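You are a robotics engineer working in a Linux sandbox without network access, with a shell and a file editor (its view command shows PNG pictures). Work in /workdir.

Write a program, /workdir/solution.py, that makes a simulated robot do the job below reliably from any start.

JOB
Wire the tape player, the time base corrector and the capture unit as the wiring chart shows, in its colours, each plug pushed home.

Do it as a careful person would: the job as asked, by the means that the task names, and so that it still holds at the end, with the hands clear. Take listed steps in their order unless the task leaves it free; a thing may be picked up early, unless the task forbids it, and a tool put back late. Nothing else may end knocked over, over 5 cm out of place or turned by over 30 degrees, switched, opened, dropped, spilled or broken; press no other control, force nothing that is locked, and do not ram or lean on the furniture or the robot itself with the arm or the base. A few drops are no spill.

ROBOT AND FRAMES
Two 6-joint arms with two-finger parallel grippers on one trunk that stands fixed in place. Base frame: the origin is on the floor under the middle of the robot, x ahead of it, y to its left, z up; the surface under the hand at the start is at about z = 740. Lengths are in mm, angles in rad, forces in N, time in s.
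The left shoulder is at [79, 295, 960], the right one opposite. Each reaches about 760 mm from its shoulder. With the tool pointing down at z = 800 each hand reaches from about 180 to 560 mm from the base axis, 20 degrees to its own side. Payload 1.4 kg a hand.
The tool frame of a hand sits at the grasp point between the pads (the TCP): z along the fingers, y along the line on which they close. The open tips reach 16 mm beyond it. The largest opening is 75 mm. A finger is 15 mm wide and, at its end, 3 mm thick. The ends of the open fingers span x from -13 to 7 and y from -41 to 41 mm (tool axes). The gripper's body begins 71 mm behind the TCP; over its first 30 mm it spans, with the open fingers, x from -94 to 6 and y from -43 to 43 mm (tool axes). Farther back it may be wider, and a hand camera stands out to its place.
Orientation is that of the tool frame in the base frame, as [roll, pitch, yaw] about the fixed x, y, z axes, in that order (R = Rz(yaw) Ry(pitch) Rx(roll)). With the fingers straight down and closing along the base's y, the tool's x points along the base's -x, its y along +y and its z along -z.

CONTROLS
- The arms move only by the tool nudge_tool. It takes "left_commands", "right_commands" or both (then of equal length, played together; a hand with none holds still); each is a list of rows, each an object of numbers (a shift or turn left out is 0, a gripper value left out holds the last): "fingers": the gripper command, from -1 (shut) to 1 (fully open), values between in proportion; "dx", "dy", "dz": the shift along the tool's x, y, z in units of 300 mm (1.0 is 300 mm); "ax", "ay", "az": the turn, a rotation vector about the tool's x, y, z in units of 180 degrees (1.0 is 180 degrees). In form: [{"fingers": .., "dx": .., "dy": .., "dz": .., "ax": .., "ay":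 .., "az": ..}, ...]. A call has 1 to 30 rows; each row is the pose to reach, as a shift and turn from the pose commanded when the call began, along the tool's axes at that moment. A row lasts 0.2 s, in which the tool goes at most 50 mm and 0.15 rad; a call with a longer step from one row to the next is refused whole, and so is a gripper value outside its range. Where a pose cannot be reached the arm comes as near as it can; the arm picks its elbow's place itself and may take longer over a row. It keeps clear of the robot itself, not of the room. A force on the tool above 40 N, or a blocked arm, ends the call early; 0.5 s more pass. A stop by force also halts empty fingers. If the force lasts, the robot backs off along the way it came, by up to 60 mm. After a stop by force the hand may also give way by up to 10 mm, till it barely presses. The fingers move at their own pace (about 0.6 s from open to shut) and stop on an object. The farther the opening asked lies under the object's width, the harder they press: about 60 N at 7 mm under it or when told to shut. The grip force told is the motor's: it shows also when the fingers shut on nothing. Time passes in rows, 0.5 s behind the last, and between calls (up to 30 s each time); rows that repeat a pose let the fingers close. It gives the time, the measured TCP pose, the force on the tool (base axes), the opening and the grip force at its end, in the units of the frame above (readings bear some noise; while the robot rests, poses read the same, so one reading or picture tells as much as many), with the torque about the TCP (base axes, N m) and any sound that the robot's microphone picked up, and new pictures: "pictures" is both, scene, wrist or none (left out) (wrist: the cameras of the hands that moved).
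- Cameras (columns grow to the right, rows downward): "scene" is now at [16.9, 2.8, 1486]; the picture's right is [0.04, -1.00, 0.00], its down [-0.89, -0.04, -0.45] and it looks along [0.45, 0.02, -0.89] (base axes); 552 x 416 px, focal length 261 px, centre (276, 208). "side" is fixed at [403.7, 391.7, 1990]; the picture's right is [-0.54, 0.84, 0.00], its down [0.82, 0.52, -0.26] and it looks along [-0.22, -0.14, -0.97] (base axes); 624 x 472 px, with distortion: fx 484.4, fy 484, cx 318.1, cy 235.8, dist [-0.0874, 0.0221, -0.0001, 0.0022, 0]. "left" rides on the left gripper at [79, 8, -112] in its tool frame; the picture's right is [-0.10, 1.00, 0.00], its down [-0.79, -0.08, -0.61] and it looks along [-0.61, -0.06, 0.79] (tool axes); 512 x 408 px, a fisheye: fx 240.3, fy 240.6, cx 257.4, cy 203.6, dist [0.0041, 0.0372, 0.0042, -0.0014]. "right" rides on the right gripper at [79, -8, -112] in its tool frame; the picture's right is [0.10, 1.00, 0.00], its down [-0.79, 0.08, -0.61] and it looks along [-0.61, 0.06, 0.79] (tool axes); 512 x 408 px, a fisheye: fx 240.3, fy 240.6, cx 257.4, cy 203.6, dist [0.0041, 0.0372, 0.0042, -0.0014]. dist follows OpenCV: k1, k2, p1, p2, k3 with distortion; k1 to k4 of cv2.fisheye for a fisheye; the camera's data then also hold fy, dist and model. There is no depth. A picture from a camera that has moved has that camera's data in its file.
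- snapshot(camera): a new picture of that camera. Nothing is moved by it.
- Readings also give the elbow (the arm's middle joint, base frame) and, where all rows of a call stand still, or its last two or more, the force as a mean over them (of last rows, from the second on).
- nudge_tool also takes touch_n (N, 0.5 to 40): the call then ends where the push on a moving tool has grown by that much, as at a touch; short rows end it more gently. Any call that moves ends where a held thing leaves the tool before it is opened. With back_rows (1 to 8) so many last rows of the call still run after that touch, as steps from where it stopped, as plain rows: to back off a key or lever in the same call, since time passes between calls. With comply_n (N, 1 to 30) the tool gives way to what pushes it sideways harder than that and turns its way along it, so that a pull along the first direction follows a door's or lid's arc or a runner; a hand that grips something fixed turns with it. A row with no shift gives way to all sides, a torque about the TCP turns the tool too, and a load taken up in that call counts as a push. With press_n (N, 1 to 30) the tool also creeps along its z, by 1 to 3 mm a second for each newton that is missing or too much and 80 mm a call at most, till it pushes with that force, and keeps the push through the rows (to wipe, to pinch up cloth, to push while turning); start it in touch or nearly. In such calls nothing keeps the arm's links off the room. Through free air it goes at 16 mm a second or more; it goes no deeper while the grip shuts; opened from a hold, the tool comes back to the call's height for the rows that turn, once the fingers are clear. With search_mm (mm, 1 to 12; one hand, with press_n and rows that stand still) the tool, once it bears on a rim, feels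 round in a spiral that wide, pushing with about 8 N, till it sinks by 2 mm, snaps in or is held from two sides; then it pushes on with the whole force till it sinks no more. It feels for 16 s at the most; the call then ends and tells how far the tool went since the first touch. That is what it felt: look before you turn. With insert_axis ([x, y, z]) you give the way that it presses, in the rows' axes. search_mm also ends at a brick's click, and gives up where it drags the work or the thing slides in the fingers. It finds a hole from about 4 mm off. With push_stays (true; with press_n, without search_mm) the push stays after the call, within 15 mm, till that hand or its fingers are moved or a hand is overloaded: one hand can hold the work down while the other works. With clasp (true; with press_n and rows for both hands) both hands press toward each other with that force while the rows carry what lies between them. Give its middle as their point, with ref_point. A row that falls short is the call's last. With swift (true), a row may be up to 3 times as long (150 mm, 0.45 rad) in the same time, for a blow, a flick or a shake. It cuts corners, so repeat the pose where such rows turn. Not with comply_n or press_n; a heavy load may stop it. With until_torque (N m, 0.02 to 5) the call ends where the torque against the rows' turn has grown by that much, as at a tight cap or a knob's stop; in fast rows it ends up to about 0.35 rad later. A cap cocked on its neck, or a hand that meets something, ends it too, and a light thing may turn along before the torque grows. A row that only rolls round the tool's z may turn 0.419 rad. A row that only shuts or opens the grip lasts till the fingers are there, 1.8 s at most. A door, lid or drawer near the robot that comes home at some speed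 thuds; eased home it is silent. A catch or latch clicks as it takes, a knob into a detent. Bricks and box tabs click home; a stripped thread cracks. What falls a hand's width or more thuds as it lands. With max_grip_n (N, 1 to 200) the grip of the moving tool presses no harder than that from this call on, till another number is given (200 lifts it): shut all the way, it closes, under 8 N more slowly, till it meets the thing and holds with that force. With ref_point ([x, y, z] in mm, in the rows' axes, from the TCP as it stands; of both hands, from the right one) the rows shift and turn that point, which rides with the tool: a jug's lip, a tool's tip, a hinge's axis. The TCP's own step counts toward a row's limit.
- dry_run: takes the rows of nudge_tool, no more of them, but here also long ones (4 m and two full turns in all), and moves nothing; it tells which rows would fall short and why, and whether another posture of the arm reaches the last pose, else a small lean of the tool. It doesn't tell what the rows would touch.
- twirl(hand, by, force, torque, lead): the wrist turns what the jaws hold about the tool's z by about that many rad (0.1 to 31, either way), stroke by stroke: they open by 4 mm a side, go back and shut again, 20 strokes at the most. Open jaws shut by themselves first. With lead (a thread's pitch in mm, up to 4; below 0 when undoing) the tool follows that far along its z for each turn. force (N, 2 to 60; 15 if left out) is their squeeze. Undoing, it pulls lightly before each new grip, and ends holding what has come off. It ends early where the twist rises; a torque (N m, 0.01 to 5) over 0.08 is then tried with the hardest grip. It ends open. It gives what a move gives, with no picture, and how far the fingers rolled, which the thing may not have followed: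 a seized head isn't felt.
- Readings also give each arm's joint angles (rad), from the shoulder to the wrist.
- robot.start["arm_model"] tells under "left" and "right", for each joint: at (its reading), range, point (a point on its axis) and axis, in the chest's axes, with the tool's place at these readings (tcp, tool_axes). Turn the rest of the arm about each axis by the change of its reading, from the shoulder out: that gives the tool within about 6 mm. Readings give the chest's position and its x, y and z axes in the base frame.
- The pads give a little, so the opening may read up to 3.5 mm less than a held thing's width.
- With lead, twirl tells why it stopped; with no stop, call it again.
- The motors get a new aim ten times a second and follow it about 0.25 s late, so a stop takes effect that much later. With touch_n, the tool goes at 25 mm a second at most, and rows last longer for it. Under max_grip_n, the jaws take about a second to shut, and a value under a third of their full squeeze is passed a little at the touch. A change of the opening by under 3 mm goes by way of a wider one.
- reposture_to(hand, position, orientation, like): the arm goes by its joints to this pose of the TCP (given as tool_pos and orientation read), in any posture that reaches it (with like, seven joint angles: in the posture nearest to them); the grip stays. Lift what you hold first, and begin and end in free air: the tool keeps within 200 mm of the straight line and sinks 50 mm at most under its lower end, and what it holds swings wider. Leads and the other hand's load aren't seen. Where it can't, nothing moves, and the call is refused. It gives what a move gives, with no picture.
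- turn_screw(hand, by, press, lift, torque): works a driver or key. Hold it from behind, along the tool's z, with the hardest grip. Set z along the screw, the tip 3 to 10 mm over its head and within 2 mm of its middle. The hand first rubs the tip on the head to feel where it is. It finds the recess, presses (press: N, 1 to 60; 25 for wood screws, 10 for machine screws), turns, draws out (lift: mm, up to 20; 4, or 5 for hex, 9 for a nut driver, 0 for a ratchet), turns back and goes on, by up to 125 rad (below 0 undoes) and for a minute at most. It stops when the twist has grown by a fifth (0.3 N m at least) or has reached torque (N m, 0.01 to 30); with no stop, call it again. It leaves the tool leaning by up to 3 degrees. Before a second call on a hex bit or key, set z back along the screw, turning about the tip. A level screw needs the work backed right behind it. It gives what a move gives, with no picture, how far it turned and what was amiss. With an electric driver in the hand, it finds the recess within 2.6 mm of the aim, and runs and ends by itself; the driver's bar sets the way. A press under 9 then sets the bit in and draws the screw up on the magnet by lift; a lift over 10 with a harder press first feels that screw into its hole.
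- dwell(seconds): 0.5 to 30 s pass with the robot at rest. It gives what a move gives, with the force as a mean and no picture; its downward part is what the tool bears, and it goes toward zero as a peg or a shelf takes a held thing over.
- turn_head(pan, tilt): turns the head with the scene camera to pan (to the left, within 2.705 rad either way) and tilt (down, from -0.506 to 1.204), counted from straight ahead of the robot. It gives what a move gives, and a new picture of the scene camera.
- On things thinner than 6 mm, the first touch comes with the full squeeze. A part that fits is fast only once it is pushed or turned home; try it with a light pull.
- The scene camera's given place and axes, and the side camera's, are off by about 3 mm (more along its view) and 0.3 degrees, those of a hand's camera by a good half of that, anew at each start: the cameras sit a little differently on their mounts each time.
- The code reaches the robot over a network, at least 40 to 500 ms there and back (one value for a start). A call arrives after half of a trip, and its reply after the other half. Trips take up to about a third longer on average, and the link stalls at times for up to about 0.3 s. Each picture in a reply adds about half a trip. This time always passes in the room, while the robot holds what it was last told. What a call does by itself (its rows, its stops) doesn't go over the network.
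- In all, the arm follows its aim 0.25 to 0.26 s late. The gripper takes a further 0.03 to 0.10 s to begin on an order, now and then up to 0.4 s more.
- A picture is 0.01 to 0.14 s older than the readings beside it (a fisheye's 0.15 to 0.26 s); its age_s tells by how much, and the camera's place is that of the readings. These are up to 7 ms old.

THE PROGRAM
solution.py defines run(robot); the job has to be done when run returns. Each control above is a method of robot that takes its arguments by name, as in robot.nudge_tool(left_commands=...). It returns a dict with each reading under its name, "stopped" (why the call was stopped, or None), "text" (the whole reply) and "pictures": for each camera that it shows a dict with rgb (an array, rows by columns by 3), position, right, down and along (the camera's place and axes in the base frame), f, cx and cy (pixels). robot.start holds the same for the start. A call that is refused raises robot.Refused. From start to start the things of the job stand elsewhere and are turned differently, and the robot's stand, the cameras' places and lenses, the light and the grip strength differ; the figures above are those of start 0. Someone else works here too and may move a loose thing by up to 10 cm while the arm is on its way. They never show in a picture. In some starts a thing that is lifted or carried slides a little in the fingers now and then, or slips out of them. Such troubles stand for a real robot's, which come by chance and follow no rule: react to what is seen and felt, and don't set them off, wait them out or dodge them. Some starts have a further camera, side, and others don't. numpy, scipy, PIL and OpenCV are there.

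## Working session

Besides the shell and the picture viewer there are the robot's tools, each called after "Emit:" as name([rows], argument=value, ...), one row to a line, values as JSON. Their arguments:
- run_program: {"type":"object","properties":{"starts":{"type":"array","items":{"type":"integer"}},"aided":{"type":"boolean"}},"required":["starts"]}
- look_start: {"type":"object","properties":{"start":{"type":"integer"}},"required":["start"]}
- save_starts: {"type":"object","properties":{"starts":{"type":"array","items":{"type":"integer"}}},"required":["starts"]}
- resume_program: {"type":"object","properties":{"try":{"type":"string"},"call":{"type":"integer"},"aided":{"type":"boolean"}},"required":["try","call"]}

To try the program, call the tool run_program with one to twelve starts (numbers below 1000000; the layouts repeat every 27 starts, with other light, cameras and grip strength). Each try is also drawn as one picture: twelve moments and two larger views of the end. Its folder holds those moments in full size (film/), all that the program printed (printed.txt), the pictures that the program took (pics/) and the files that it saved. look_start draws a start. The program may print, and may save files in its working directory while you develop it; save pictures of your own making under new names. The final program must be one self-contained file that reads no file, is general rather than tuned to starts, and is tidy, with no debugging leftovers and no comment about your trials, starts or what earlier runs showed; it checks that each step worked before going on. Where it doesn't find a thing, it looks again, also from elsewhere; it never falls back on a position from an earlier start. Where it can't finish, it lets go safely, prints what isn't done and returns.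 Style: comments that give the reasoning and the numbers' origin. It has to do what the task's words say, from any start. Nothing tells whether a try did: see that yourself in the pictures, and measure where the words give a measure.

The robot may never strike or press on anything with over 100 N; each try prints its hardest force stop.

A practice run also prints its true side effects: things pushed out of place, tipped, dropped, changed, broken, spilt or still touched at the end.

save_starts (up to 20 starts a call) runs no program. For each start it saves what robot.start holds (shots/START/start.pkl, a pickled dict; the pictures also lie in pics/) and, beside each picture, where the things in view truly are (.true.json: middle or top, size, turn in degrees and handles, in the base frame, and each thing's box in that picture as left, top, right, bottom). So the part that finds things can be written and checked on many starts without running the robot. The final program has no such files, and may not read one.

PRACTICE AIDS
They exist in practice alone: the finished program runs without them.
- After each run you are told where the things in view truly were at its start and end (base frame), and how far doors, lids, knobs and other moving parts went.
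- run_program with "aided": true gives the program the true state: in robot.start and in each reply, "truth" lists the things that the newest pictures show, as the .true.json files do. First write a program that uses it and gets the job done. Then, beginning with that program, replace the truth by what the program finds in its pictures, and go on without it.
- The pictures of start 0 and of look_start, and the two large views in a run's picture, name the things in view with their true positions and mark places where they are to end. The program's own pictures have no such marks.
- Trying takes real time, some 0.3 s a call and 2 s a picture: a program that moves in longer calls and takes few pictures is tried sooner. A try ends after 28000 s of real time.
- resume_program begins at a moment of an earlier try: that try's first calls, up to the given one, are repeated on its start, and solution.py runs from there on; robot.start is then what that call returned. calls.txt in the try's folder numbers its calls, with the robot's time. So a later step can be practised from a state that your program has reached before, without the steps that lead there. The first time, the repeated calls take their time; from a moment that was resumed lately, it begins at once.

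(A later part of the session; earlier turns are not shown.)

```bash
cd /workdir/dev; cat build.py devlog.py; cat parts/10_arm.py parts/20_view.py
```

```text
import sys,glob,os
# build.py [--final] [extra files...]: parts + extra -> solution.py ; also dev/sol.py (with DEV lines)
final='--final' in sys.argv; extra=[a for a in sys.argv[1:] if not a.startswith('--')]
src=''.join(open(f).read() for f in sorted(glob.glob('/workdir/dev/parts/*.py')))
if final:
    src=''.join(l for l in src.splitlines(True) if not l.rstrip().endswith('#DEV'))
else:
    src=src+open('/workdir/dev/devlog.py').read()
    open('/workdir/dev/sol.py','w').write(src)
    src+=''.join(open(f).read() for f in extra)+'\nrun = logged(run)\n'
if '--lib' not in sys.argv: open('/workdir/solution.py','w').write(src)


import pickle as _pickle, traceback as _tb, copy as _copy
_LOG = dict(calls=[], views=[], notes=[], pic=0)
np.set_printoptions(suppress=True, linewidth=200, precision=2)
def note(*a, view=None):
    t = [c for c in _LOG['calls'] if 'time_s' in c[2]]
    s = f"[{len(_LOG['calls'])} {t[-1][2]['time_s'] if t else 0:.0f}s] " + ' '.join(f'{x:.2f}' if isinstance(x, float) else str(x) for x in a)
    if view is not None:
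        s += f" V{len(_LOG['views'])}"; view.n = len(_LOG['views']); view.call = len(_LOG['calls'])
        _LOG['views'].append({k: _copy.deepcopy(v) for k, v in view.__dict__.items() if k not in ('arm', 'smooth', 'free')} | dict(side=view.arm.side))
    _LOG['notes'].append(s)
def probe(rig, tag, arm):
    if 'truth' not in rig.robot.start: return
    r = rig.robot.snapshot(camera='scene'); t = r.get('truth', []); t = t.get('things', []) if isinstance(t, dict) else t
    pl = [(x['name'][0], *np.round(rig.row.local(np.array(x['centre']))).astype(int).tolist(), x.get('yaw'), x.get('tilt')) for x in t if 'plug' in x['name']]
    _LOG.setdefault('probes', []).append((tag, len(_LOG['calls']), np.array(rig.row.local(arm.pose()[0])), pl, r['pictures']['scene']['rgb']))
    note('PROBE', tag, np.round(rig.row.local(arm.pose()[0])), [p for p in pl if not (770 < p[3] < 780 and p[2] < 25)])
class _Rob:
    def __init__(s, r): s._r = r; s.start = r.start; s.Refused = r.Refused
    def __getattr__(s, name):
        def f(**k):
            r = getattr(s._r, name)(**k)
            _LOG['calls'].append((name, k, {a: b for a, b in dict(r).items() if a != 'pictures'}))
            for l in r.get('text', '').splitlines():
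                if not l.startswith(('time_s', 'left_', 'right_', 'chest', 'head pan', 'left joints', 'right joints', 'truth', 'stops so far')) and name != 'snapshot': note('   TEXT', l[:300])
            return r
        return f
def logged(run):
    def wrapped(robot):
        try: run(_Rob(robot))
        except SystemExit: pass
        except BaseException:
            note(_tb.format_exc()); print(_tb.format_exc()[-150:])
        finally:
            _LOG['start'] = {a: b for a, b in dict(robot.start).items() if a != 'pictures'}
            open('notes.txt', 'w').write('\n'.join(_LOG['notes']) + '\n'); _pickle.dump(_LOG, open('log.pkl', 'wb'))
    return wrapped
from collections import namedtuple
from itertools import product

import cv2
import numpy as np
from scipy.spatial.transform import Rotation
from scipy.special import expit

UP = np.array([0.0, 0.0, 1.0])
TABLE_Z = 740.0
SIDES = {"left": 1, "right": -1}


# ---------------------------------------------------------------- small geometry

def rot(vector):
    return cv2.Rodrigues(np.asarray(vector, float))[0]


def rotvec(matrix):
    return Rotation.from_matrix(matrix).as_rotvec()


def unit(v):
    return v / (np.linalg.norm(v, axis=-1, keepdims=True) + 1e-12)


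def wrap(angle):
    return (angle + np.pi) % (2 * np.pi) - np.pi


def direction(heading, pitch=0.0):
    """Unit vector(s) with this compass heading, rising by pitch."""
    heading, pitch = np.broadcast_arrays(heading, pitch)
    return np.stack([np.cos(heading) * np.cos(pitch), np.sin(heading) * np.cos(pitch), np.sin(pitch)], -1)


def heading_of(v):
    return float(np.arctan2(v[1], v[0]))


def hand_axes(heading, tilt, lean=0.0):
    """Tool axes for a hand whose camera looks along heading.

    tilt swings the fingertips forward from straight down; lean then rolls the
    hand about the heading (positive: the wrist goes to the right).
    """
    c, s = np.cos(tilt), np.sin(tilt)
    return rot([0, 0, heading]) @ rot([lean, 0, 0]) @ np.array([[-c, 0, s], [0, 1, 0], [-s, 0, -c]])


def stance_of(axes):
    """The inverse of hand_axes()."""
    heading, lean, pitch = Rotation.from_matrix(axes * [-1, 1, -1]).as_euler("ZXY")
    return np.array([heading, -pitch, lean])


# ---------------------------------------------------------------- one arm

JOINTS = [0, 1, 3, 4, 5, 6]  # the third of the seven listed joints is fixed
# How far a joint trails its command (friction), and how far its link trails the
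# motor (gear play), both measured on this type of arm.
FRICTION = np.radians([0.32, 1.25, 0.88, 1.1, 0.95, 0.72])
STIFFNESS = np.array([80.0, 80, 80, 10, 10, 10])  # N m/rad, measured by pressing on a panel
STRETCHED = 0.7  # under this angle the elbow is nearly straight, and small errors grow large
PLAY = np.radians([0.19, 0.08, 0.02, 0.03, 0.16, 0.08])
# What the calibration learns of an arm, and the usual size of each: encoder
# offsets, a part of them that drifts with the posture, shift and tilt of the
# arm's base, and shift of the camera on its mount.
OFFSET, DRIFT, SHIFT, TILT, MOUNT = slice(0, 6), slice(6, 12), slice(12, 15), slice(15, 18), slice(18, 21)
ARM_SPREAD = np.r_[0.02, 0.008, 0.008, 0.05, 0.03, 0.045, [0.002] * 6, [15] * 3, [0.012] * 3, [1.5] * 3]


class Arm:
    """Kinematics of one arm: as its motors read it, and as it really stands."""

    def __init__(self, start, side):
        model = start["arm_model"][side]
        chest, origin = np.array(start["chest axes"]).T, np.array(start["chest position"])
        self.side, self.sign = side, SIDES[side]
        self.zero = np.array(model["at"])[JOINTS]
        self.limits = np.array(model["range"])[JOINTS]
        self.limits[2, 0] = STRETCHED - 0.25
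        self.points = np.array(model["point"])[JOINTS] @ chest.T + origin
        self.axes = unit(np.array(model["axis"])[JOINTS] @ chest.T)
        self.tcp = chest @ model["tcp"] + origin
        self.tool = Rotation.from_matrix(chest @ np.array(model["tool_axes"]).T).as_matrix()
        self.base = self.points[0]
        self.cal = np.zeros(len(ARM_SPREAD))
        self.lag = FRICTION.copy()
        self.sense = np.zeros(6)  # which way each joint went last
        self.travel = 0.0  # joint travel since the last calibration picture
        self.q = self.zero.copy()
        self.read(start)
        self.aim = self.q.copy()  # the joint angles last commanded

    def read(self, reply):
        side = self.side
        self.read_p = np.array(reply[side + "_tool_pos"])
        self.read_R = Rotation.from_euler("xyz", reply[side + "_orientation"]).as_matrix()
        # The tool's pose is given more finely than the joint angles.
        q, _ = self.ik(self.read_p, self.read_R, np.array(reply[side + "_joint angles"])[JOINTS], margin=-0.1)
        self.travel += np.abs(q - self.q).max()
        self.q = q
        self.force = np.array(reply[side + "_contact_force"])
        self.width = reply[side + "_gripper_width"]

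    def chain(self, q):
        """Tool position and axes, and each joint's axis and point, at joint angles q."""
        R, t = np.eye(3), np.zeros(3)
        axes, points = np.empty((6, 3)), np.empty((6, 3))
        for j in range(6):
            axes[j], points[j] = R @ self.axes[j], R @ self.points[j] + t
            R = R @ rot(self.axes[j] * (q[j] - self.zero[j]))
            t = points[j] - R @ self.points[j]
        return R @ self.tcp + t, R @ self.tool, axes, points

    def ik(self, p, R, q, margin=0.0, shift=0.0):
        """Damped least squares within the joint limits; gives the angles and the miss in mm."""
        low, high = self.limits[:, 0] + margin + shift, self.limits[:, 1] - margin + shift
        reach = 200.0  # mm that count as much as a radian
        for _ in range(40):
            at, axes_at, axes, points = self.chain(q)
            error = np.r_[(p - at) / reach, cv2.Rodrigues(R @ axes_at.T)[0].ravel()]
            jac = np.vstack([np.cross(axes, at - points).T / reach, axes.T])
            step = np.linalg.solve(jac.T @ jac + 1e-3 * np.eye(6), jac.T @ error)
            last, q = q, np.clip(q + step * min(1.0, 0.4 / (np.abs(step).max() + 1e-12)), low, high)
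            if np.abs(q - last).max() < 5e-5:
                break
        return q, reach * float(np.linalg.norm(error))

    def bias(self):
        return self.cal[OFFSET] + self.cal[DRIFT] - PLAY * self.sense

    def real_chain(self, q):
        p, R, axes, points = self.chain(q + self.bias())
        tilt, foot = rot(self.cal[TILT]), self.base + self.cal[SHIFT]
        return foot + tilt @ (p - self.base), tilt @ R, axes @ tilt.T, foot + (points - self.base) @ tilt.T

    def pose(self, q=None):
        """Where the tool really is, by the calibration."""
        return self.real_chain(self.q if q is None else q)[:2]

    def solve(self, p, R, q=None, margin=0.04):
        """Motor angles that really put the tool at this pose, and the miss in mm."""
        tilt, bias = rot(self.cal[TILT]), self.bias()
        p = self.base + tilt.T @ (p - self.base - self.cal[SHIFT])
        q, miss = self.ik(p, tilt.T @ R, (self.q if q is None else q) + bias, margin, bias)
        return q - bias, miss

    def reaches(self, p, R, margin):
        """Whether the tool can take this pose with every joint margin (rad) inside its range."""
        bearing = heading_of(p - self.base)
        twist = wrap(stance_of(R)[0] - bearing)
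        if abs(twist) > self.limits[5, 1] + 0.6:
            return False
        seed = np.array([-self.sign * bearing, 0.5, 2.0, 0.7, 1.57, self.sign * np.clip(twist, -2, 2)])
        q, miss = self.solve(p, R, seed, margin)
        return miss < 1 and q[2] > STRETCHED + margin

    def sensitivity(self, point, q=None):
        """Turn (3 rows) and shift (3 rows) of a point on the hand per calibration value."""
        _, R, axes, points = self.real_chain(self.q if q is None else q)
        jac = np.zeros((6, len(self.cal)))
        jac[:, OFFSET] = jac[:, DRIFT] = np.vstack([axes.T, np.cross(axes, point - points).T])
        jac[3:, SHIFT] = np.eye(3)
        jac[:, TILT] = np.vstack([np.eye(3), np.cross(np.eye(3), point - points[0]).T])
        jac[3:, MOUNT] = R
        return jac


# ---------------------------------------------------------------- a hand camera's picture

class View:
    """A fisheye picture with the camera's calibrated pose."""

    def __init__(self, picture, arm):
        self.rgb, self.arm, self.width = picture["rgb"], arm, arm.width
        self.focal = np.array([picture["f"], picture.get("fy", picture["f"])])
        self.centre = np.array([picture["cx"], picture["cy"]])
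        self.dist = picture["dist"]
        axes = Rotation.from_matrix(np.array([picture[k] for k in ("right", "down", "along")]).T).as_matrix()
        self.axes_in_tool = arm.read_R.T @ axes
        self.place_in_tool = arm.read_R.T @ (picture["position"] - arm.read_p)
        self.place()
        self.free = self.outside_hand()
        self.smooth = np.dstack([cv2.GaussianBlur(self.rgb.astype(np.float32), (0, 0), 0.6), self.free])

    def place(self):
        """Takes the camera's pose from the arm, which must not have moved since the picture."""
        self.tcp, self.tool = self.arm.pose()
        self.R = self.tool @ self.axes_in_tool
        self.eye = self.tcp + self.tool @ (self.place_in_tool + self.arm.cal[MOUNT])

    def project(self, local):
        r = np.hypot(local[..., 0], local[..., 1]) + 1e-9
        angle = np.arctan2(r, local[..., 2])
        k, a2 = self.dist, angle * angle
        radius = angle * (1 + a2 * (k[0] + a2 * (k[1] + a2 * (k[2] + a2 * k[3]))))
        return self.centre + self.focal * local[..., :2] * (radius / r)[..., None]

    def pixels(self, points):
        return self.project((np.asarray(points, float) - self.eye) @ self.R)

    def rays(self, pixels):
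        xy = (np.asarray(pixels, float) - self.centre) / self.focal
        radius = np.linalg.norm(xy, axis=-1, keepdims=True) + 1e-9
        angle, k = radius, self.dist
        for _ in range(12):
            a2 = angle * angle
            angle = radius / (1 + a2 * (k[0] + a2 * (k[1] + a2 * (k[2] + a2 * k[3]))))
        return np.concatenate([xy / radius * np.sin(angle), np.cos(angle)], -1) @ self.R.T

    def at_height(self, pixels, z):
        rays = self.rays(pixels)
        return self.eye + rays * (z - self.eye[2]) / np.minimum(rays[..., 2:], -1e-3)

    def sample(self, image, points):
        """Values of a picture-sized image at a two-dimensional array of world points."""
        uv = self.pixels(points).astype(np.float32)
        return cv2.remap(image, uv[..., 0], uv[..., 1], cv2.INTER_LINEAR)

    def outside_hand(self):
        """1 where the picture shows the room: inside the lens's circle and beside the gripper."""
        free = np.zeros(self.rgb.shape[:2], np.uint8)
        cv2.circle(free, tuple(int(c) for c in self.centre), int(1.12 * self.focal[0]), 1, -1)
        w = self.width / 2
        # Outlines (y, z) on the fingers' back plane, x = 5, with 2 mm to spare.
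        finger = [(w - 1, 23), (w + 6, 23), (w + 8, -5), (w + 18, -28), (w + 28, -50), (w + 28, -75),
                  (0, -75), (0, -57), (0.45 * w - 2, -57), (0.7 * w - 2, -15)]
        body = [(0, -66), (46, -66), (46, -90), (26, -95), (26, -125), (0, -125)]
        for outline in (finger, body):
            for sign in (-1, 1):
                points = np.array([(5, sign * y, z) for y, z in outline]) @ self.tool.T + self.tcp
                cv2.fillPoly(free, [self.pixels(points).round().astype(np.int32)], 0)
        return free.astype(np.float32)

    def patch(self, plug, margin):
        """The pixels on a plug and within margin (mm) of it: rays, colours and a model of the ground; or None."""
        mask = np.zeros(self.rgb.shape[:2], np.uint8)
        ring = np.linspace(0, 2 * np.pi, 12, endpoint=False)[:, None]
        side = unit(np.cross(plug.axis, UP))
        ring = np.cos(ring) * side + np.sin(ring) * np.cross(plug.axis, side)
        for _, a, b, radius in plug.parts()[1:]:
            ends = plug.at(np.array([max(a - margin, BOOT_END - 1), b + margin]))
            outline = self.pixels((ends[:, None] + ring * (radius + margin)).reshape(-1, 3))
            cv2.fillConvexPoly(mask, cv2.convexHull(outline.round().astype(np.int32)), 1)
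        rows, cols = np.nonzero(mask * self.free)
        if len(rows) < 60:
            return None
        pixels = np.c_[cols, rows]
        rgb = self.rgb[rows, cols].astype(float)
        rgb /= np.median(rgb) + 10
        rgb -= 0.6 * rgb.mean(1, keepdims=True)  # shadows change the brightness more than the hue
        ground = np.c_[np.ones(len(rows)), (pixels - pixels.mean(0)) / 50].T
        return self, self.rays(pixels), rgb, ground
```

```bash
cd /workdir/dev; cat parts/30_row.py parts/40_plug.py
```

```text
# ---------------------------------------------------------------- the row of units

# The three units are screwed down side by side with their fronts in one plane.
# Each socket from left to right: name, ring colour, distance from the first
# (mm), the width of its label (mm) and its unit. All measured in hand-camera pictures.
SOCKETS = [
    ("player L OUT", "white", 0.0, 28, 0),
    ("player R OUT", "red", 50.7, 29, 0),
    ("player TIMECODE", "grey", 104.6, 49, 0),
    ("player VIDEO OUT", "yellow", 161.5, 50, 0),
    ("corrector VIDEO OUT", "yellow", 258.1, 50, 1),
    ("corrector VIDEO IN", "yellow", 329.9, 42, 1),
    ("capture VIDEO IN", "yellow", 425.3, 42, 2),
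    ("capture L IN", "white", 487.9, 19.5, 2),
    ("capture R IN", "red", 538.5, 20, 2),
]
SOCKET_S = np.array([s[2] for s in SOCKETS])
SOCKET_Z = TABLE_Z + 35.0
LABEL_RISE = 20.8
ROW_MIDDLE = 270.0
# Each unit: from and to along the row, height of its top over the table, colours of panel and print.
UNITS = [(-37, 198, 92, (115, 103, 88), (45, 40, 35)),
         (221, 367, 76, (36, 44, 66), (125, 120, 115)),
         (390, 576, 82, (36, 34, 32), (125, 120, 115))]
UNIT_DEPTH = 125
RING_RGB = {"white": (160, 150, 140), "red": (100, 40, 35), "grey": (68, 63, 61), "yellow": (122, 96, 42)}


def mark_picture(socket, label, step, blur):
    """What a socket's ring (or its label, blurred to a bar) looks like from straight ahead."""
    _, colour, _, width, box = SOCKETS[socket]
    half = (width / 2 + 3, 7) if label else (14, 14)
    fine = step / 4
    s, z = np.meshgrid(*[np.arange(-4 * round(h / step), 4 * round(h / step) + 1) * fine for h in half])
    picture = np.zeros(s.shape + (3,), np.float32) + np.float32(UNITS[box][3])
    if label:
        picture[(np.abs(s) < width / 2) & (np.abs(z) < 4.4)] = UNITS[box][4]
    else:
        for radius, rgb in ((12.6, (30, 28, 26)), (11.3, RING_RGB[colour]), (8, (108, 100, 95)), (3.5, (35, 33, 31))):
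            picture[np.hypot(s, z) < radius] = rgb
    return np.ascontiguousarray(cv2.GaussianBlur(picture, (0, 0), blur / fine)[::4, ::4])


def best_match(image, template):
    """Score and sub-pixel offset from the image's middle of the best match; score 0 at the border."""
    scores = cv2.matchTemplate(image, template, cv2.TM_CCOEFF_NORMED)
    _, score, _, (col, row) = cv2.minMaxLoc(scores)
    if not (0 < col < scores.shape[1] - 1 and 0 < row < scores.shape[0] - 1):
        return 0.0, np.zeros(2)
    peak = [at + 0.5 * (a - c) / (a - 2 * b + c - 1e-9)
            for at, (a, b, c) in ((col, scores[row, col - 1:col + 2]), (row, scores[row - 1:row + 2, col]))]
    return score, np.array(peak) - (np.array(scores.shape[::-1]) - 1) / 2


def search_rings(view):
    """Finds the row with no knowledge of its place: {socket: pixel}, empty if it isn't seen."""
    found, step = [], 1.5
    y, z = np.meshgrid(np.arange(480, -481, -step), np.arange(90, -91, -step) + SOCKET_Z)
    for x in (370, 410, 450, 495, 545, 600):  # trial distances, a tenth apart: the ring's size must fit
        plane = np.stack([np.full_like(y, x), y, z], -1)
        flat = view.sample(view.rgb, plane).astype(np.float32)
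        for socket in (0, 1, 2, 3, 4, 6, 7, 8):  # each pairing of ring and panel colour
            template = mark_picture(socket, False, step, 1.5)
            scores = cv2.matchTemplate(flat, template, cv2.TM_CCOEFF_NORMED)
            half = template.shape[0] // 2
            for r, c in zip(*np.nonzero((scores > 0.62) & (scores == cv2.dilate(scores, np.ones((9, 9)))))):
                found.append((scores[r, c], SOCKETS[socket][1], view.pixels(plane[r + half, c + half])))
    rings = []
    for _, colour, pixel in sorted(found, key=lambda f: -f[0]):
        if len(rings) < 20 and all(np.linalg.norm(pixel - other) > 5 for _, other in rings):
            rings.append((colour, pixel))
    if len(rings) < 5:
        return {}
    pixels = np.array([pixel for _, pixel in rings])
    places = view.at_height(pixels, SOCKET_Z)
    fits = np.array([[c == s[1] or {c, s[1]} == {"white", "grey"} for c, _ in rings] for s in SOCKETS])
    # Any two rings, taken for two sockets, predict all the others.
    best, best_gaps = 0.0, None
    pairs = np.argwhere(fits)
    for i, a in pairs:
        for j, b in pairs[pairs[:, 0] > i + 1]:
            along = (places[b] - places[a]) / (SOCKET_S[j] - SOCKET_S[i])
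            if 0.7 < -along[1] < 1.4 and abs(along[0]) < 0.7:
                expected = view.pixels(places[a] + np.outer(SOCKET_S - SOCKET_S[i], along))
                gaps = np.linalg.norm(expected[:, None] - pixels, axis=2) + 99 * ~fits
                score = np.exp(-(gaps.min(1) / 6) ** 2).sum()
                if score > best:
                    best, best_gaps = score, gaps
    if best < 4.2:
        return {}
    return {i: pixels[gaps.argmin()] for i, gaps in enumerate(best_gaps) if gaps.min() < 8}


class Row:
    """The place of the row and the calibration of both arms, in one Kalman filter.

    The rings and labels are landmarks of known spacing, so every picture of them
    tells where the hand really is. Working in the row's frame makes the arms'
    reading errors of several degrees drop out.
    """

    def __init__(self, arms):
        self.arms = list(arms)
        self.place = np.array([480.0, 0.0, 0.0])  # x, y of the middle, and heading into the panels
        self.cov = np.diag(np.r_[150, 150, 0.3, np.tile(ARM_SPREAD, 2)] ** 2)
        self.plugged = set()
        for arm in self.arms:
            # The fingertips are known to be read within some millimetres in the working area.
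            q, _ = arm.solve(np.array([380, 150 * arm.sign, 820]), hand_axes(0, 0.4))
            jac = np.zeros((3, len(self.cov)))
            jac[:, self.columns(arm)] = arm.sensitivity(arm.pose(q)[0], q)[3:]
            gain = self.cov @ jac.T @ np.linalg.inv(jac @ self.cov @ jac.T + 5.0 ** 2 * np.eye(3))
            self.cov -= gain @ jac @ self.cov

    def columns(self, arm):
        return 3 + len(arm.cal) * self.arms.index(arm) + np.arange(len(arm.cal))

    @property
    def heading(self):
        return self.place[2]

    @property
    def inward(self):
        return direction(self.heading)

    def point(self, s, out=0.0, z=SOCKET_Z):
        """World point(s) s along the row from the first socket and out in front of the panels."""
        s, out, z = (np.asarray(a, float)[..., None] for a in (s, out, z))
        return (np.r_[self.place[:2], 0] + (s - ROW_MIDDLE) * direction(self.heading - np.pi / 2)
                - out * self.inward + z * UP)

    def local(self, points):
        """The inverse of point(): s, out and z."""
        d = np.asarray(points) - np.r_[self.place[:2], 0]
        return d @ direction(self.heading - np.pi / 2) + ROW_MIDDLE, -d @ self.inward, d[..., 2]

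    def jacobian(self, view, marks):
        """Predicted pixels of marks (s, z), and their derivative by the filter's state."""
        points = self.point(marks[:, 0], 0, marks[:, 1])
        pixels = view.pixels(points)
        by_point = np.stack([view.pixels(points + 0.1 * e) - pixels for e in np.eye(3)], -1) / 0.1
        moves = np.zeros((len(marks), 3, len(self.cov)))
        moves[:, 0, 0] = moves[:, 1, 1] = 1
        moves[:, :, 2] = np.cross(UP, points - self.point(ROW_MIDDLE))
        camera = view.arm.sensitivity(view.eye)
        turned = np.cross(camera[:3].T[None], (points - view.eye)[:, None]).transpose(0, 2, 1)
        moves[:, :, self.columns(view.arm)] = -camera[3:] - turned
        return pixels, (by_point @ moves).reshape(-1, len(self.cov))

    def state(self):
        return np.concatenate([self.place] + [arm.cal for arm in self.arms])

    def set_state(self, state):
        self.place = state[:3].copy()
        for arm in self.arms:
            arm.cal = state[self.columns(arm)]

    def absorb(self, view, marks, pixels, noise, prior):
        """Iterated, outlier-proof update from the prior state. Gives the new covariance and the misses."""
        info = np.linalg.inv(self.cov)
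        for k in range(12):
            expected, jac = self.jacobian(view, marks)
            miss = np.linalg.norm(pixels - expected, axis=1)
            scale = max(2.0 * noise.min(), 40 * 0.4 ** k)  # tighten slowly, so that a poor start recovers
            weight = np.repeat(1 / noise ** 2 / (1 + (miss / scale) ** 2) ** 2, 2)
            hessian = info + (jac.T * weight) @ jac
            pull = (jac.T * weight) @ (pixels - expected).ravel() + info @ (prior - self.state())
            self.set_state(self.state() + np.linalg.solve(hessian, pull))
            view.place()
        return np.linalg.inv(hessian), miss

    def match_marks(self, view, radius):
        """Rings and labels found within radius (mm) of their expected places: marks, pixels, noise."""
        step, seen = (0.5 if radius <= 5 else 1.0), []
        for socket, s in enumerate(SOCKET_S):
            for label in (False, True):
                if socket in self.plugged and not label:
                    continue
                z = SOCKET_Z + LABEL_RISE * label
                ray = self.point(s, 0, z) - view.eye
                facing = unit(ray) @ self.inward
                mm_per_pixel = np.linalg.norm(ray) / view.focal[0] / max(facing, 1e-3)
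                if mm_per_pixel > 3.5 or facing < 0.35:
                    continue
                template = mark_picture(socket, label, step, np.hypot(0.7 * mm_per_pixel, 1.2 * label + 0.3))
                half = np.array(template.shape[1::-1]) // 2
                ds, dz = np.meshgrid(*[np.arange(-n, n + 1) * step for n in half + int(radius / step)])
                flat = view.sample(view.rgb, self.point(s + ds, 0, z - dz)).astype(np.float32)
                if label:
                    flat = cv2.GaussianBlur(flat, (0, 0), 1.3 / step)
                score, (a, b) = best_match(flat, template)
                ds, dz = np.meshgrid(*[np.linspace(-n, n, 9) * step for n in half])
                outline = self.point(s + a * step + ds, 0, z - b * step - dz)
                if score > 0.72 and view.sample(view.free, outline).min() > 0.5:
                    seen.append((s, z, *view.pixels(outline[4, 4]), 0.5 if label else 0.25))
        seen = np.array(seen).reshape(-1, 5)
        return seen[:, :2], seen[:, 2:4], seen[:, 4]

    def fix(self, view, search=False):
        """Learns from a picture; gives the number of landmarks that agree."""
        arm, drift = view.arm, self.columns(view.arm)[DRIFT]
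        # The drifting part of the offsets is forgotten over some 0.4 rad of travel.
        keep, arm.travel = 0.95 * np.exp(-arm.travel / 0.4), 0.0
        arm.cal[DRIFT] *= keep
        self.cov[drift] *= keep
        self.cov[:, drift] *= keep
        self.cov[drift, drift] += (1 - keep ** 2) * ARM_SPREAD[DRIFT] ** 2
        view.place()
        prior, radii = self.state(), (8, 3)
        if search:
            rings = search_rings(view)
            if not rings:
                return 0
            marks = np.array([(SOCKET_S[i], SOCKET_Z) for i in rings])
            self.absorb(view, marks, np.array(list(rings.values())), np.ones(len(marks)), prior)
        else:
            _, jac = self.jacobian(view, np.array([[self.local(view.tcp)[0], SOCKET_Z]]))
            if np.trace(jac @ self.cov @ jac.T) > 3.0 ** 2:
                radii = (18, 8, 3)
        for radius in radii:
            marks, pixels, noise = self.match_marks(view, radius)
            if len(marks) < 3:
                break
            cov, miss = self.absorb(view, marks, pixels, noise, prior)
        else:
            good = int((miss < 3 * noise).sum())
            view.miss = miss  #DEV
            if good >= max(3, 0.6 * len(marks)):
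                self.cov = cov
                return good
        self.set_state(prior)
        view.place()
        return 0


# ---------------------------------------------------------------- plugs

# Measured in close pictures, in mm along a plug from the joint of boot and body.
BODY_RADIUS, BODY_END, COLLAR_END, BOOT_END = 7.0, 23.0, 28.0, -10.3
PINS = {"white": (29.0, 3.1), "red": (29.0, 3.1), "yellow": (9.5, 2.8)}  # length and radius
LYING_Z = TABLE_Z + BODY_RADIUS
# Colours relative to the grey table's.
PLUG_RGB = {"white": (1.4, 1.38, 1.33), "red": (1.1, 0.42, 0.36), "yellow": (1.3, 1.08, 0.45)}
BOOT_RGB, METAL_RGB = (0.3, 0.3, 0.3), (0.8, 0.78, 0.75)
# Template scores: a plug in plain view gets 0.8 to 0.95; crossing cables and socket rings get up to 0.76.
SURE, DOUBTFUL = 0.77, 0.68


class Plug:
    """A plug's colour, the place of its joint, and its axis toward the pin."""

    def __init__(self, colour, joint, axis, score=0.0):
        self.colour, self.joint, self.axis, self.score = colour, np.array(joint, float), unit(np.array(axis)), score
        self.length = COLLAR_END + PINS[colour][0]

    def at(self, along):
        return self.joint + np.multiply.outer(along, self.axis)

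    @property
    def middle(self):
        return self.at(BODY_END / 2)

    @property
    def tip(self):
        return self.at(self.length)

    @property
    def heading(self):
        return heading_of(self.axis)

    @property
    def pitch(self):
        return float(np.arcsin(self.axis[2]))

    def moved(self, shift, turn):
        """A copy shifted, and turned about its body's middle."""
        axis = rot(turn) @ self.axis
        return Plug(self.colour, self.middle + shift - axis * BODY_END / 2, axis, self.score)

    def relative_to(self, p, R):
        """The same plug in the axes of a tool at this pose."""
        return Plug(self.colour, (self.joint - p) @ R, self.axis @ R)

    def carried_to(self, p, R):
        """The inverse of relative_to()."""
        return Plug(self.colour, p + R @ self.joint, R @ self.axis)

    def parts(self):
        """Cylinders from the cable to the tip: material, from, to, radius. The body's back is a disc of its own."""
        pin = PINS[self.colour][1]
        return [(0, BOOT_END - 6, BOOT_END, 2.0), (1, BOOT_END, -5, 3.15), (1, -5, 0, 3.85), (2, 0, 0, BODY_RADIUS),
                (3, 0, BODY_END, BODY_RADIUS), (4, BODY_END, COLLAR_END, 6.6),
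                (5, COLLAR_END, self.length - 2.5, pin), (5, self.length - 2.5, self.length - 0.7, 0.7 * pin)]

    def cover(self, eye, rays, blur):
        """For each ray, how much it shows of each material, and its offset from the axis."""
        cos = rays @ self.axis
        sin = np.sqrt(np.maximum(1 - cos ** 2, 1e-4))
        start = eye - self.joint
        across = rays @ np.cross(start, self.axis) / sin
        reach = (cos * (start @ self.axis) - rays @ start) / sin ** 2
        along = start @ self.axis + reach * cos
        soft = 0.6 * blur * np.clip(reach, 50, 900)
        shown = np.zeros((6, len(rays)))
        for material, a, b, radius in self.parts()[::1 if start @ self.axis > 0 else -1]:  # far to near
            # A slanting ray runs some way along the axis while it is inside the cylinder.
            run = np.sqrt(np.maximum(radius ** 2 - across ** 2, 0)) * np.abs(cos) / sin
            inside = (expit((radius - np.abs(across)) / soft) * expit((along + run - a) * sin / soft)
                      * expit((b - along + run) * sin / soft))
            shown *= 1 - inside
            shown[material] += inside
        return shown, across

    def __repr__(self):  #DEV
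        return f"<{self.colour} {self.joint.round(1)} h{np.degrees(self.heading):.1f} p{np.degrees(np.arcsin(self.axis[2])):.1f} s{self.score:.2f}>"  #DEV


def plug_template(colour):
    """Sample points (along, across, toward the camera) and the colours expected there."""
    body, table = PLUG_RGB[colour], (0.95, 0.95, 0.95)
    groups = [((-7, -5.5, -4, -2.5), (-1.5, -0.5, 0.5, 1.5), 3, BOOT_RGB),
              ((3, 7, 12, 17, 21), (-4, -1.5, 1.5, 4), 6, body),
              ((-17, -15, -13), (0,), 2, np.add(body, table) / 2),
              ((26, 28, 31, 34), (-1, 1), 3, METAL_RGB),
              ((-8, -5), (-9, 9), 0, table),
              ((3, 9, 15, 21, 27), (-10.5, 10.5), 0, table),
              ((34, 38), (-6.5, 6.5), 0, table)]
    points = [(a, w, lift) for along, across, lift, _ in groups for a in along for w in across]
    colours = [rgb for along, across, _, rgb in groups for _ in range(len(along) * len(across))]
    return np.array(points, float), np.array(colours)


def template_scores(view, joints, axes):
    """How well each colour of plug fits at each pose: correlation of the sampled colours, by colour."""
    points, _ = plug_template("red")
    across = unit(np.cross(axes, view.eye - joints))
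    world = joints[:, None] + points @ np.stack([axes, across, np.cross(across, axes)], 1)
    samples = np.concatenate([view.sample(view.smooth, part) for part in np.array_split(world, len(world) // 9999 + 1)])
    free = samples[..., 3]
    table = np.median(samples[:, points[:, 2] == 0, :3], axis=1, keepdims=True) + 5
    seen = samples[..., :3] / table

    def features(rgb):
        # Brightness is soft-clipped, so that one very dark or bright sample cannot carry the score.
        grey = rgb.mean(-1, keepdims=True)
        light = np.tanh(2 * (grey - 1))
        return np.concatenate([0.6 * (light - light.mean(-2, keepdims=True)), rgb - grey], -1).reshape(*rgb.shape[:-2], -1)

    seen, scores = features(seen), {}
    size = np.linalg.norm(seen, axis=1)
    for colour in PLUG_RGB:
        wanted = features(plug_template(colour)[1])
        # Faint patterns count less; so does a plug that the fingers hide.
        scores[colour] = seen @ unit(wanted) / np.hypot(size, 0.15 * np.linalg.norm(wanted)) * (free.mean(1) > 0.8)
    return scores


def find_plugs(view, where, height=LYING_Z):
    """Plugs that lie at this height, best first. where(points) tells the places that count."""
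    grey = view.smooth[..., :3].mean(2)
    found = []
    for size in (1.0, 2.5):  # a boot is 5 to 15 pixels wide
        spot = cv2.GaussianBlur(grey, (0, 0), size) / (cv2.GaussianBlur(grey, (0, 0), 3 * size) + 5)
        dark = (spot < 0.88) & (spot == cv2.erode(spot, np.ones((5, 5)))) & (view.free > 0)
        found.append(np.argwhere(dark)[:, ::-1])
    boots = view.at_height(np.concatenate(found), height + 2) - 2 * UP
    boots = boots[where(boots) & (np.linalg.norm(boots - view.eye, axis=1) < 520)]
    if not len(boots):
        return []
    headings = direction(np.radians(np.arange(0, 360, 10)))
    axes = np.tile(headings, (len(boots), 1))
    joints = np.repeat(boots, len(headings), 0) + 4.5 * axes
    rough = [Plug(colour, joints[i], axes[i], scores[i]) for colour, scores in template_scores(view, joints, axes).items()
             for i in np.nonzero(scores > 0.42)[0]]
    steps = np.array(np.meshgrid([-2.5, -1.2, 0, 1.2, 2.5], [-2, -1, 0, 1, 2], [-0.1, -0.05, 0, 0.05, 0.1])).reshape(3, -1)
    plugs = []
    for plug in distinct(rough, 6)[:30]:
        axes = direction(plug.heading + steps[2])
        joints = plug.middle + (steps[0, :, None] - BODY_END / 2) * axes + steps[1, :, None] * np.cross(UP, axes)
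        plugs += [Plug(colour, joints[scores.argmax()], axes[scores.argmax()], scores.max())
                  for colour, scores in template_scores(view, joints, axes).items()]
    return [plug for plug in distinct(plugs, 12) if plug.score > 0.55]


def distinct(plugs, gap):
    """The best of each group of plugs that claim the same place."""
    kept = []
    for plug in sorted(plugs, key=lambda p: -p.score):
        if all(min(np.linalg.norm(plug.middle - other.middle), np.linalg.norm(plug.at(-5) - other.at(-5)) + 3) > gap
               for other in kept):
            kept.append(plug)
    return kept


def misfit(plug, patch, blur):
    """Renders a plug into a patch of a picture, and gives what that leaves unexplained.

    The colours of the parts and of the ground are fitted, so the light doesn't matter.
    """
    view, rays, rgb, ground = patch
    shown, across = plug.cover(view.eye, rays, blur / view.focal[0])
    side = np.clip(across / BODY_RADIUS, -1, 1)
    plastic = shown[0] + 0.72 * shown[2] + shown[3]  # the back is in shade
    shading = [shown[0], shown[2], shown[3] * side, shown[3] * side ** 2, shown[4] * side]
    basis = np.vstack([plastic, shown[[1, 4, 5]], (1 - shown.sum(0)) * ground, shading]).T
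    ridge = np.diag([1e-3] * (basis.shape[1] - 5) + [0.1 * len(rays)] * 2 + [0.01 * len(rays)] * 3)
    colours = np.linalg.solve(basis.T @ basis + ridge, basis.T @ rgb)
    return np.vstack([np.sqrt(ridge) @ colours, basis @ colours - rgb]).ravel() / 0.25


def fit_plug(view, plug, free_shifts, free_turns):
    """Refines a plug in a picture. free_shifts and free_turns are the ways it may move, each as long as its expected error."""
    shifts, turns = np.reshape(free_shifts, (-1, 3)), np.reshape(free_turns, (-1, 3))

    def posed(x):
        return plug.moved(x[:len(shifts)] @ shifts, x[len(shifts):] @ turns)

    x = np.zeros(len(shifts) + len(turns))
    for blur, margin in ((2.0, 5), (1.0, 3), (0.8, 3)):
        patch = view.patch(posed(x), margin)
        for _ in range(4 if patch else 0):
            miss, *nudged = [np.r_[y, misfit(posed(y), patch, blur)] for y in [x, *(x + 0.01 * np.eye(len(x)))]]
            jac = (np.array(nudged) - miss).T / 0.01
            x = x - np.linalg.solve(jac.T @ jac, jac.T @ miss)
    return posed(x)


def fit_lying(view, plug):
    return fit_plug(view, plug, [[3, 0, 0], [0, 3, 0]], [0.1 * UP])


def fit_pitch(view, plug):
    """A lying plug with its pitch, as seen from behind and above. Its stiff cable tips it by up to 12 degrees."""
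    def pitched(pitch, lift=0.0):
        return Plug(plug.colour, plug.joint + lift * across_sight, direction(plug.heading, pitch), plug.score)

    across_sight = unit(np.cross(np.cross(plug.axis, UP), plug.joint - view.eye))
    patch = view.patch(pitched(0.25), 5)
    trials = [pitched(*trial) for trial in product(np.radians(np.arange(-14, 23, 2)), (-2, -1, 0, 1, 2))]
    best = min(trials, key=lambda trial: np.linalg.norm(misfit(trial, patch, 1.0))) if patch else plug
    # Nose down, it rests on its collar.
    height = LYING_Z + COLLAR_END * max(-best.axis[2], 0)
    return fit_lying(view, best.moved(view.at_height(view.pixels(best.joint), height) - best.joint, 0 * UP))


def triangulate(high, low, plug):
    """Refines a lying plug by a second picture from lower down. Also gives how far (mm) the two disagree."""
    first = plug
    for _ in range(2):
        fits = [fit_lying(view, plug) for view in (high, low)]
        # Each fit slides along its line of sight if the assumed height changes.
        slopes = [(fit.middle - view.eye) / (fit.middle[2] - view.eye[2]) for fit, view in zip(fits, (high, low))]
        closing, gap = slopes[0] - slopes[1], fits[1].middle - fits[0].middle
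        rise = closing @ gap / (closing @ closing)
        plug = fits[1].moved(rise * slopes[1], wrap(fits[0].heading - fits[1].heading) * UP)
    # The two lines of sight fix the height to some 2 mm, and so does the table that the plug lies
    # on; hence a mean of both, unless the plug clearly rests on something higher.
    shift, side = first.middle - plug.middle, unit(np.cross(plug.axis, UP))
    share = min(0.6, 3.5 / (abs(shift[2]) + 1e-6))
    return plug.moved(share * (shift - (shift @ side) * side), 0 * UP), np.linalg.norm(gap - rise * closing)
```

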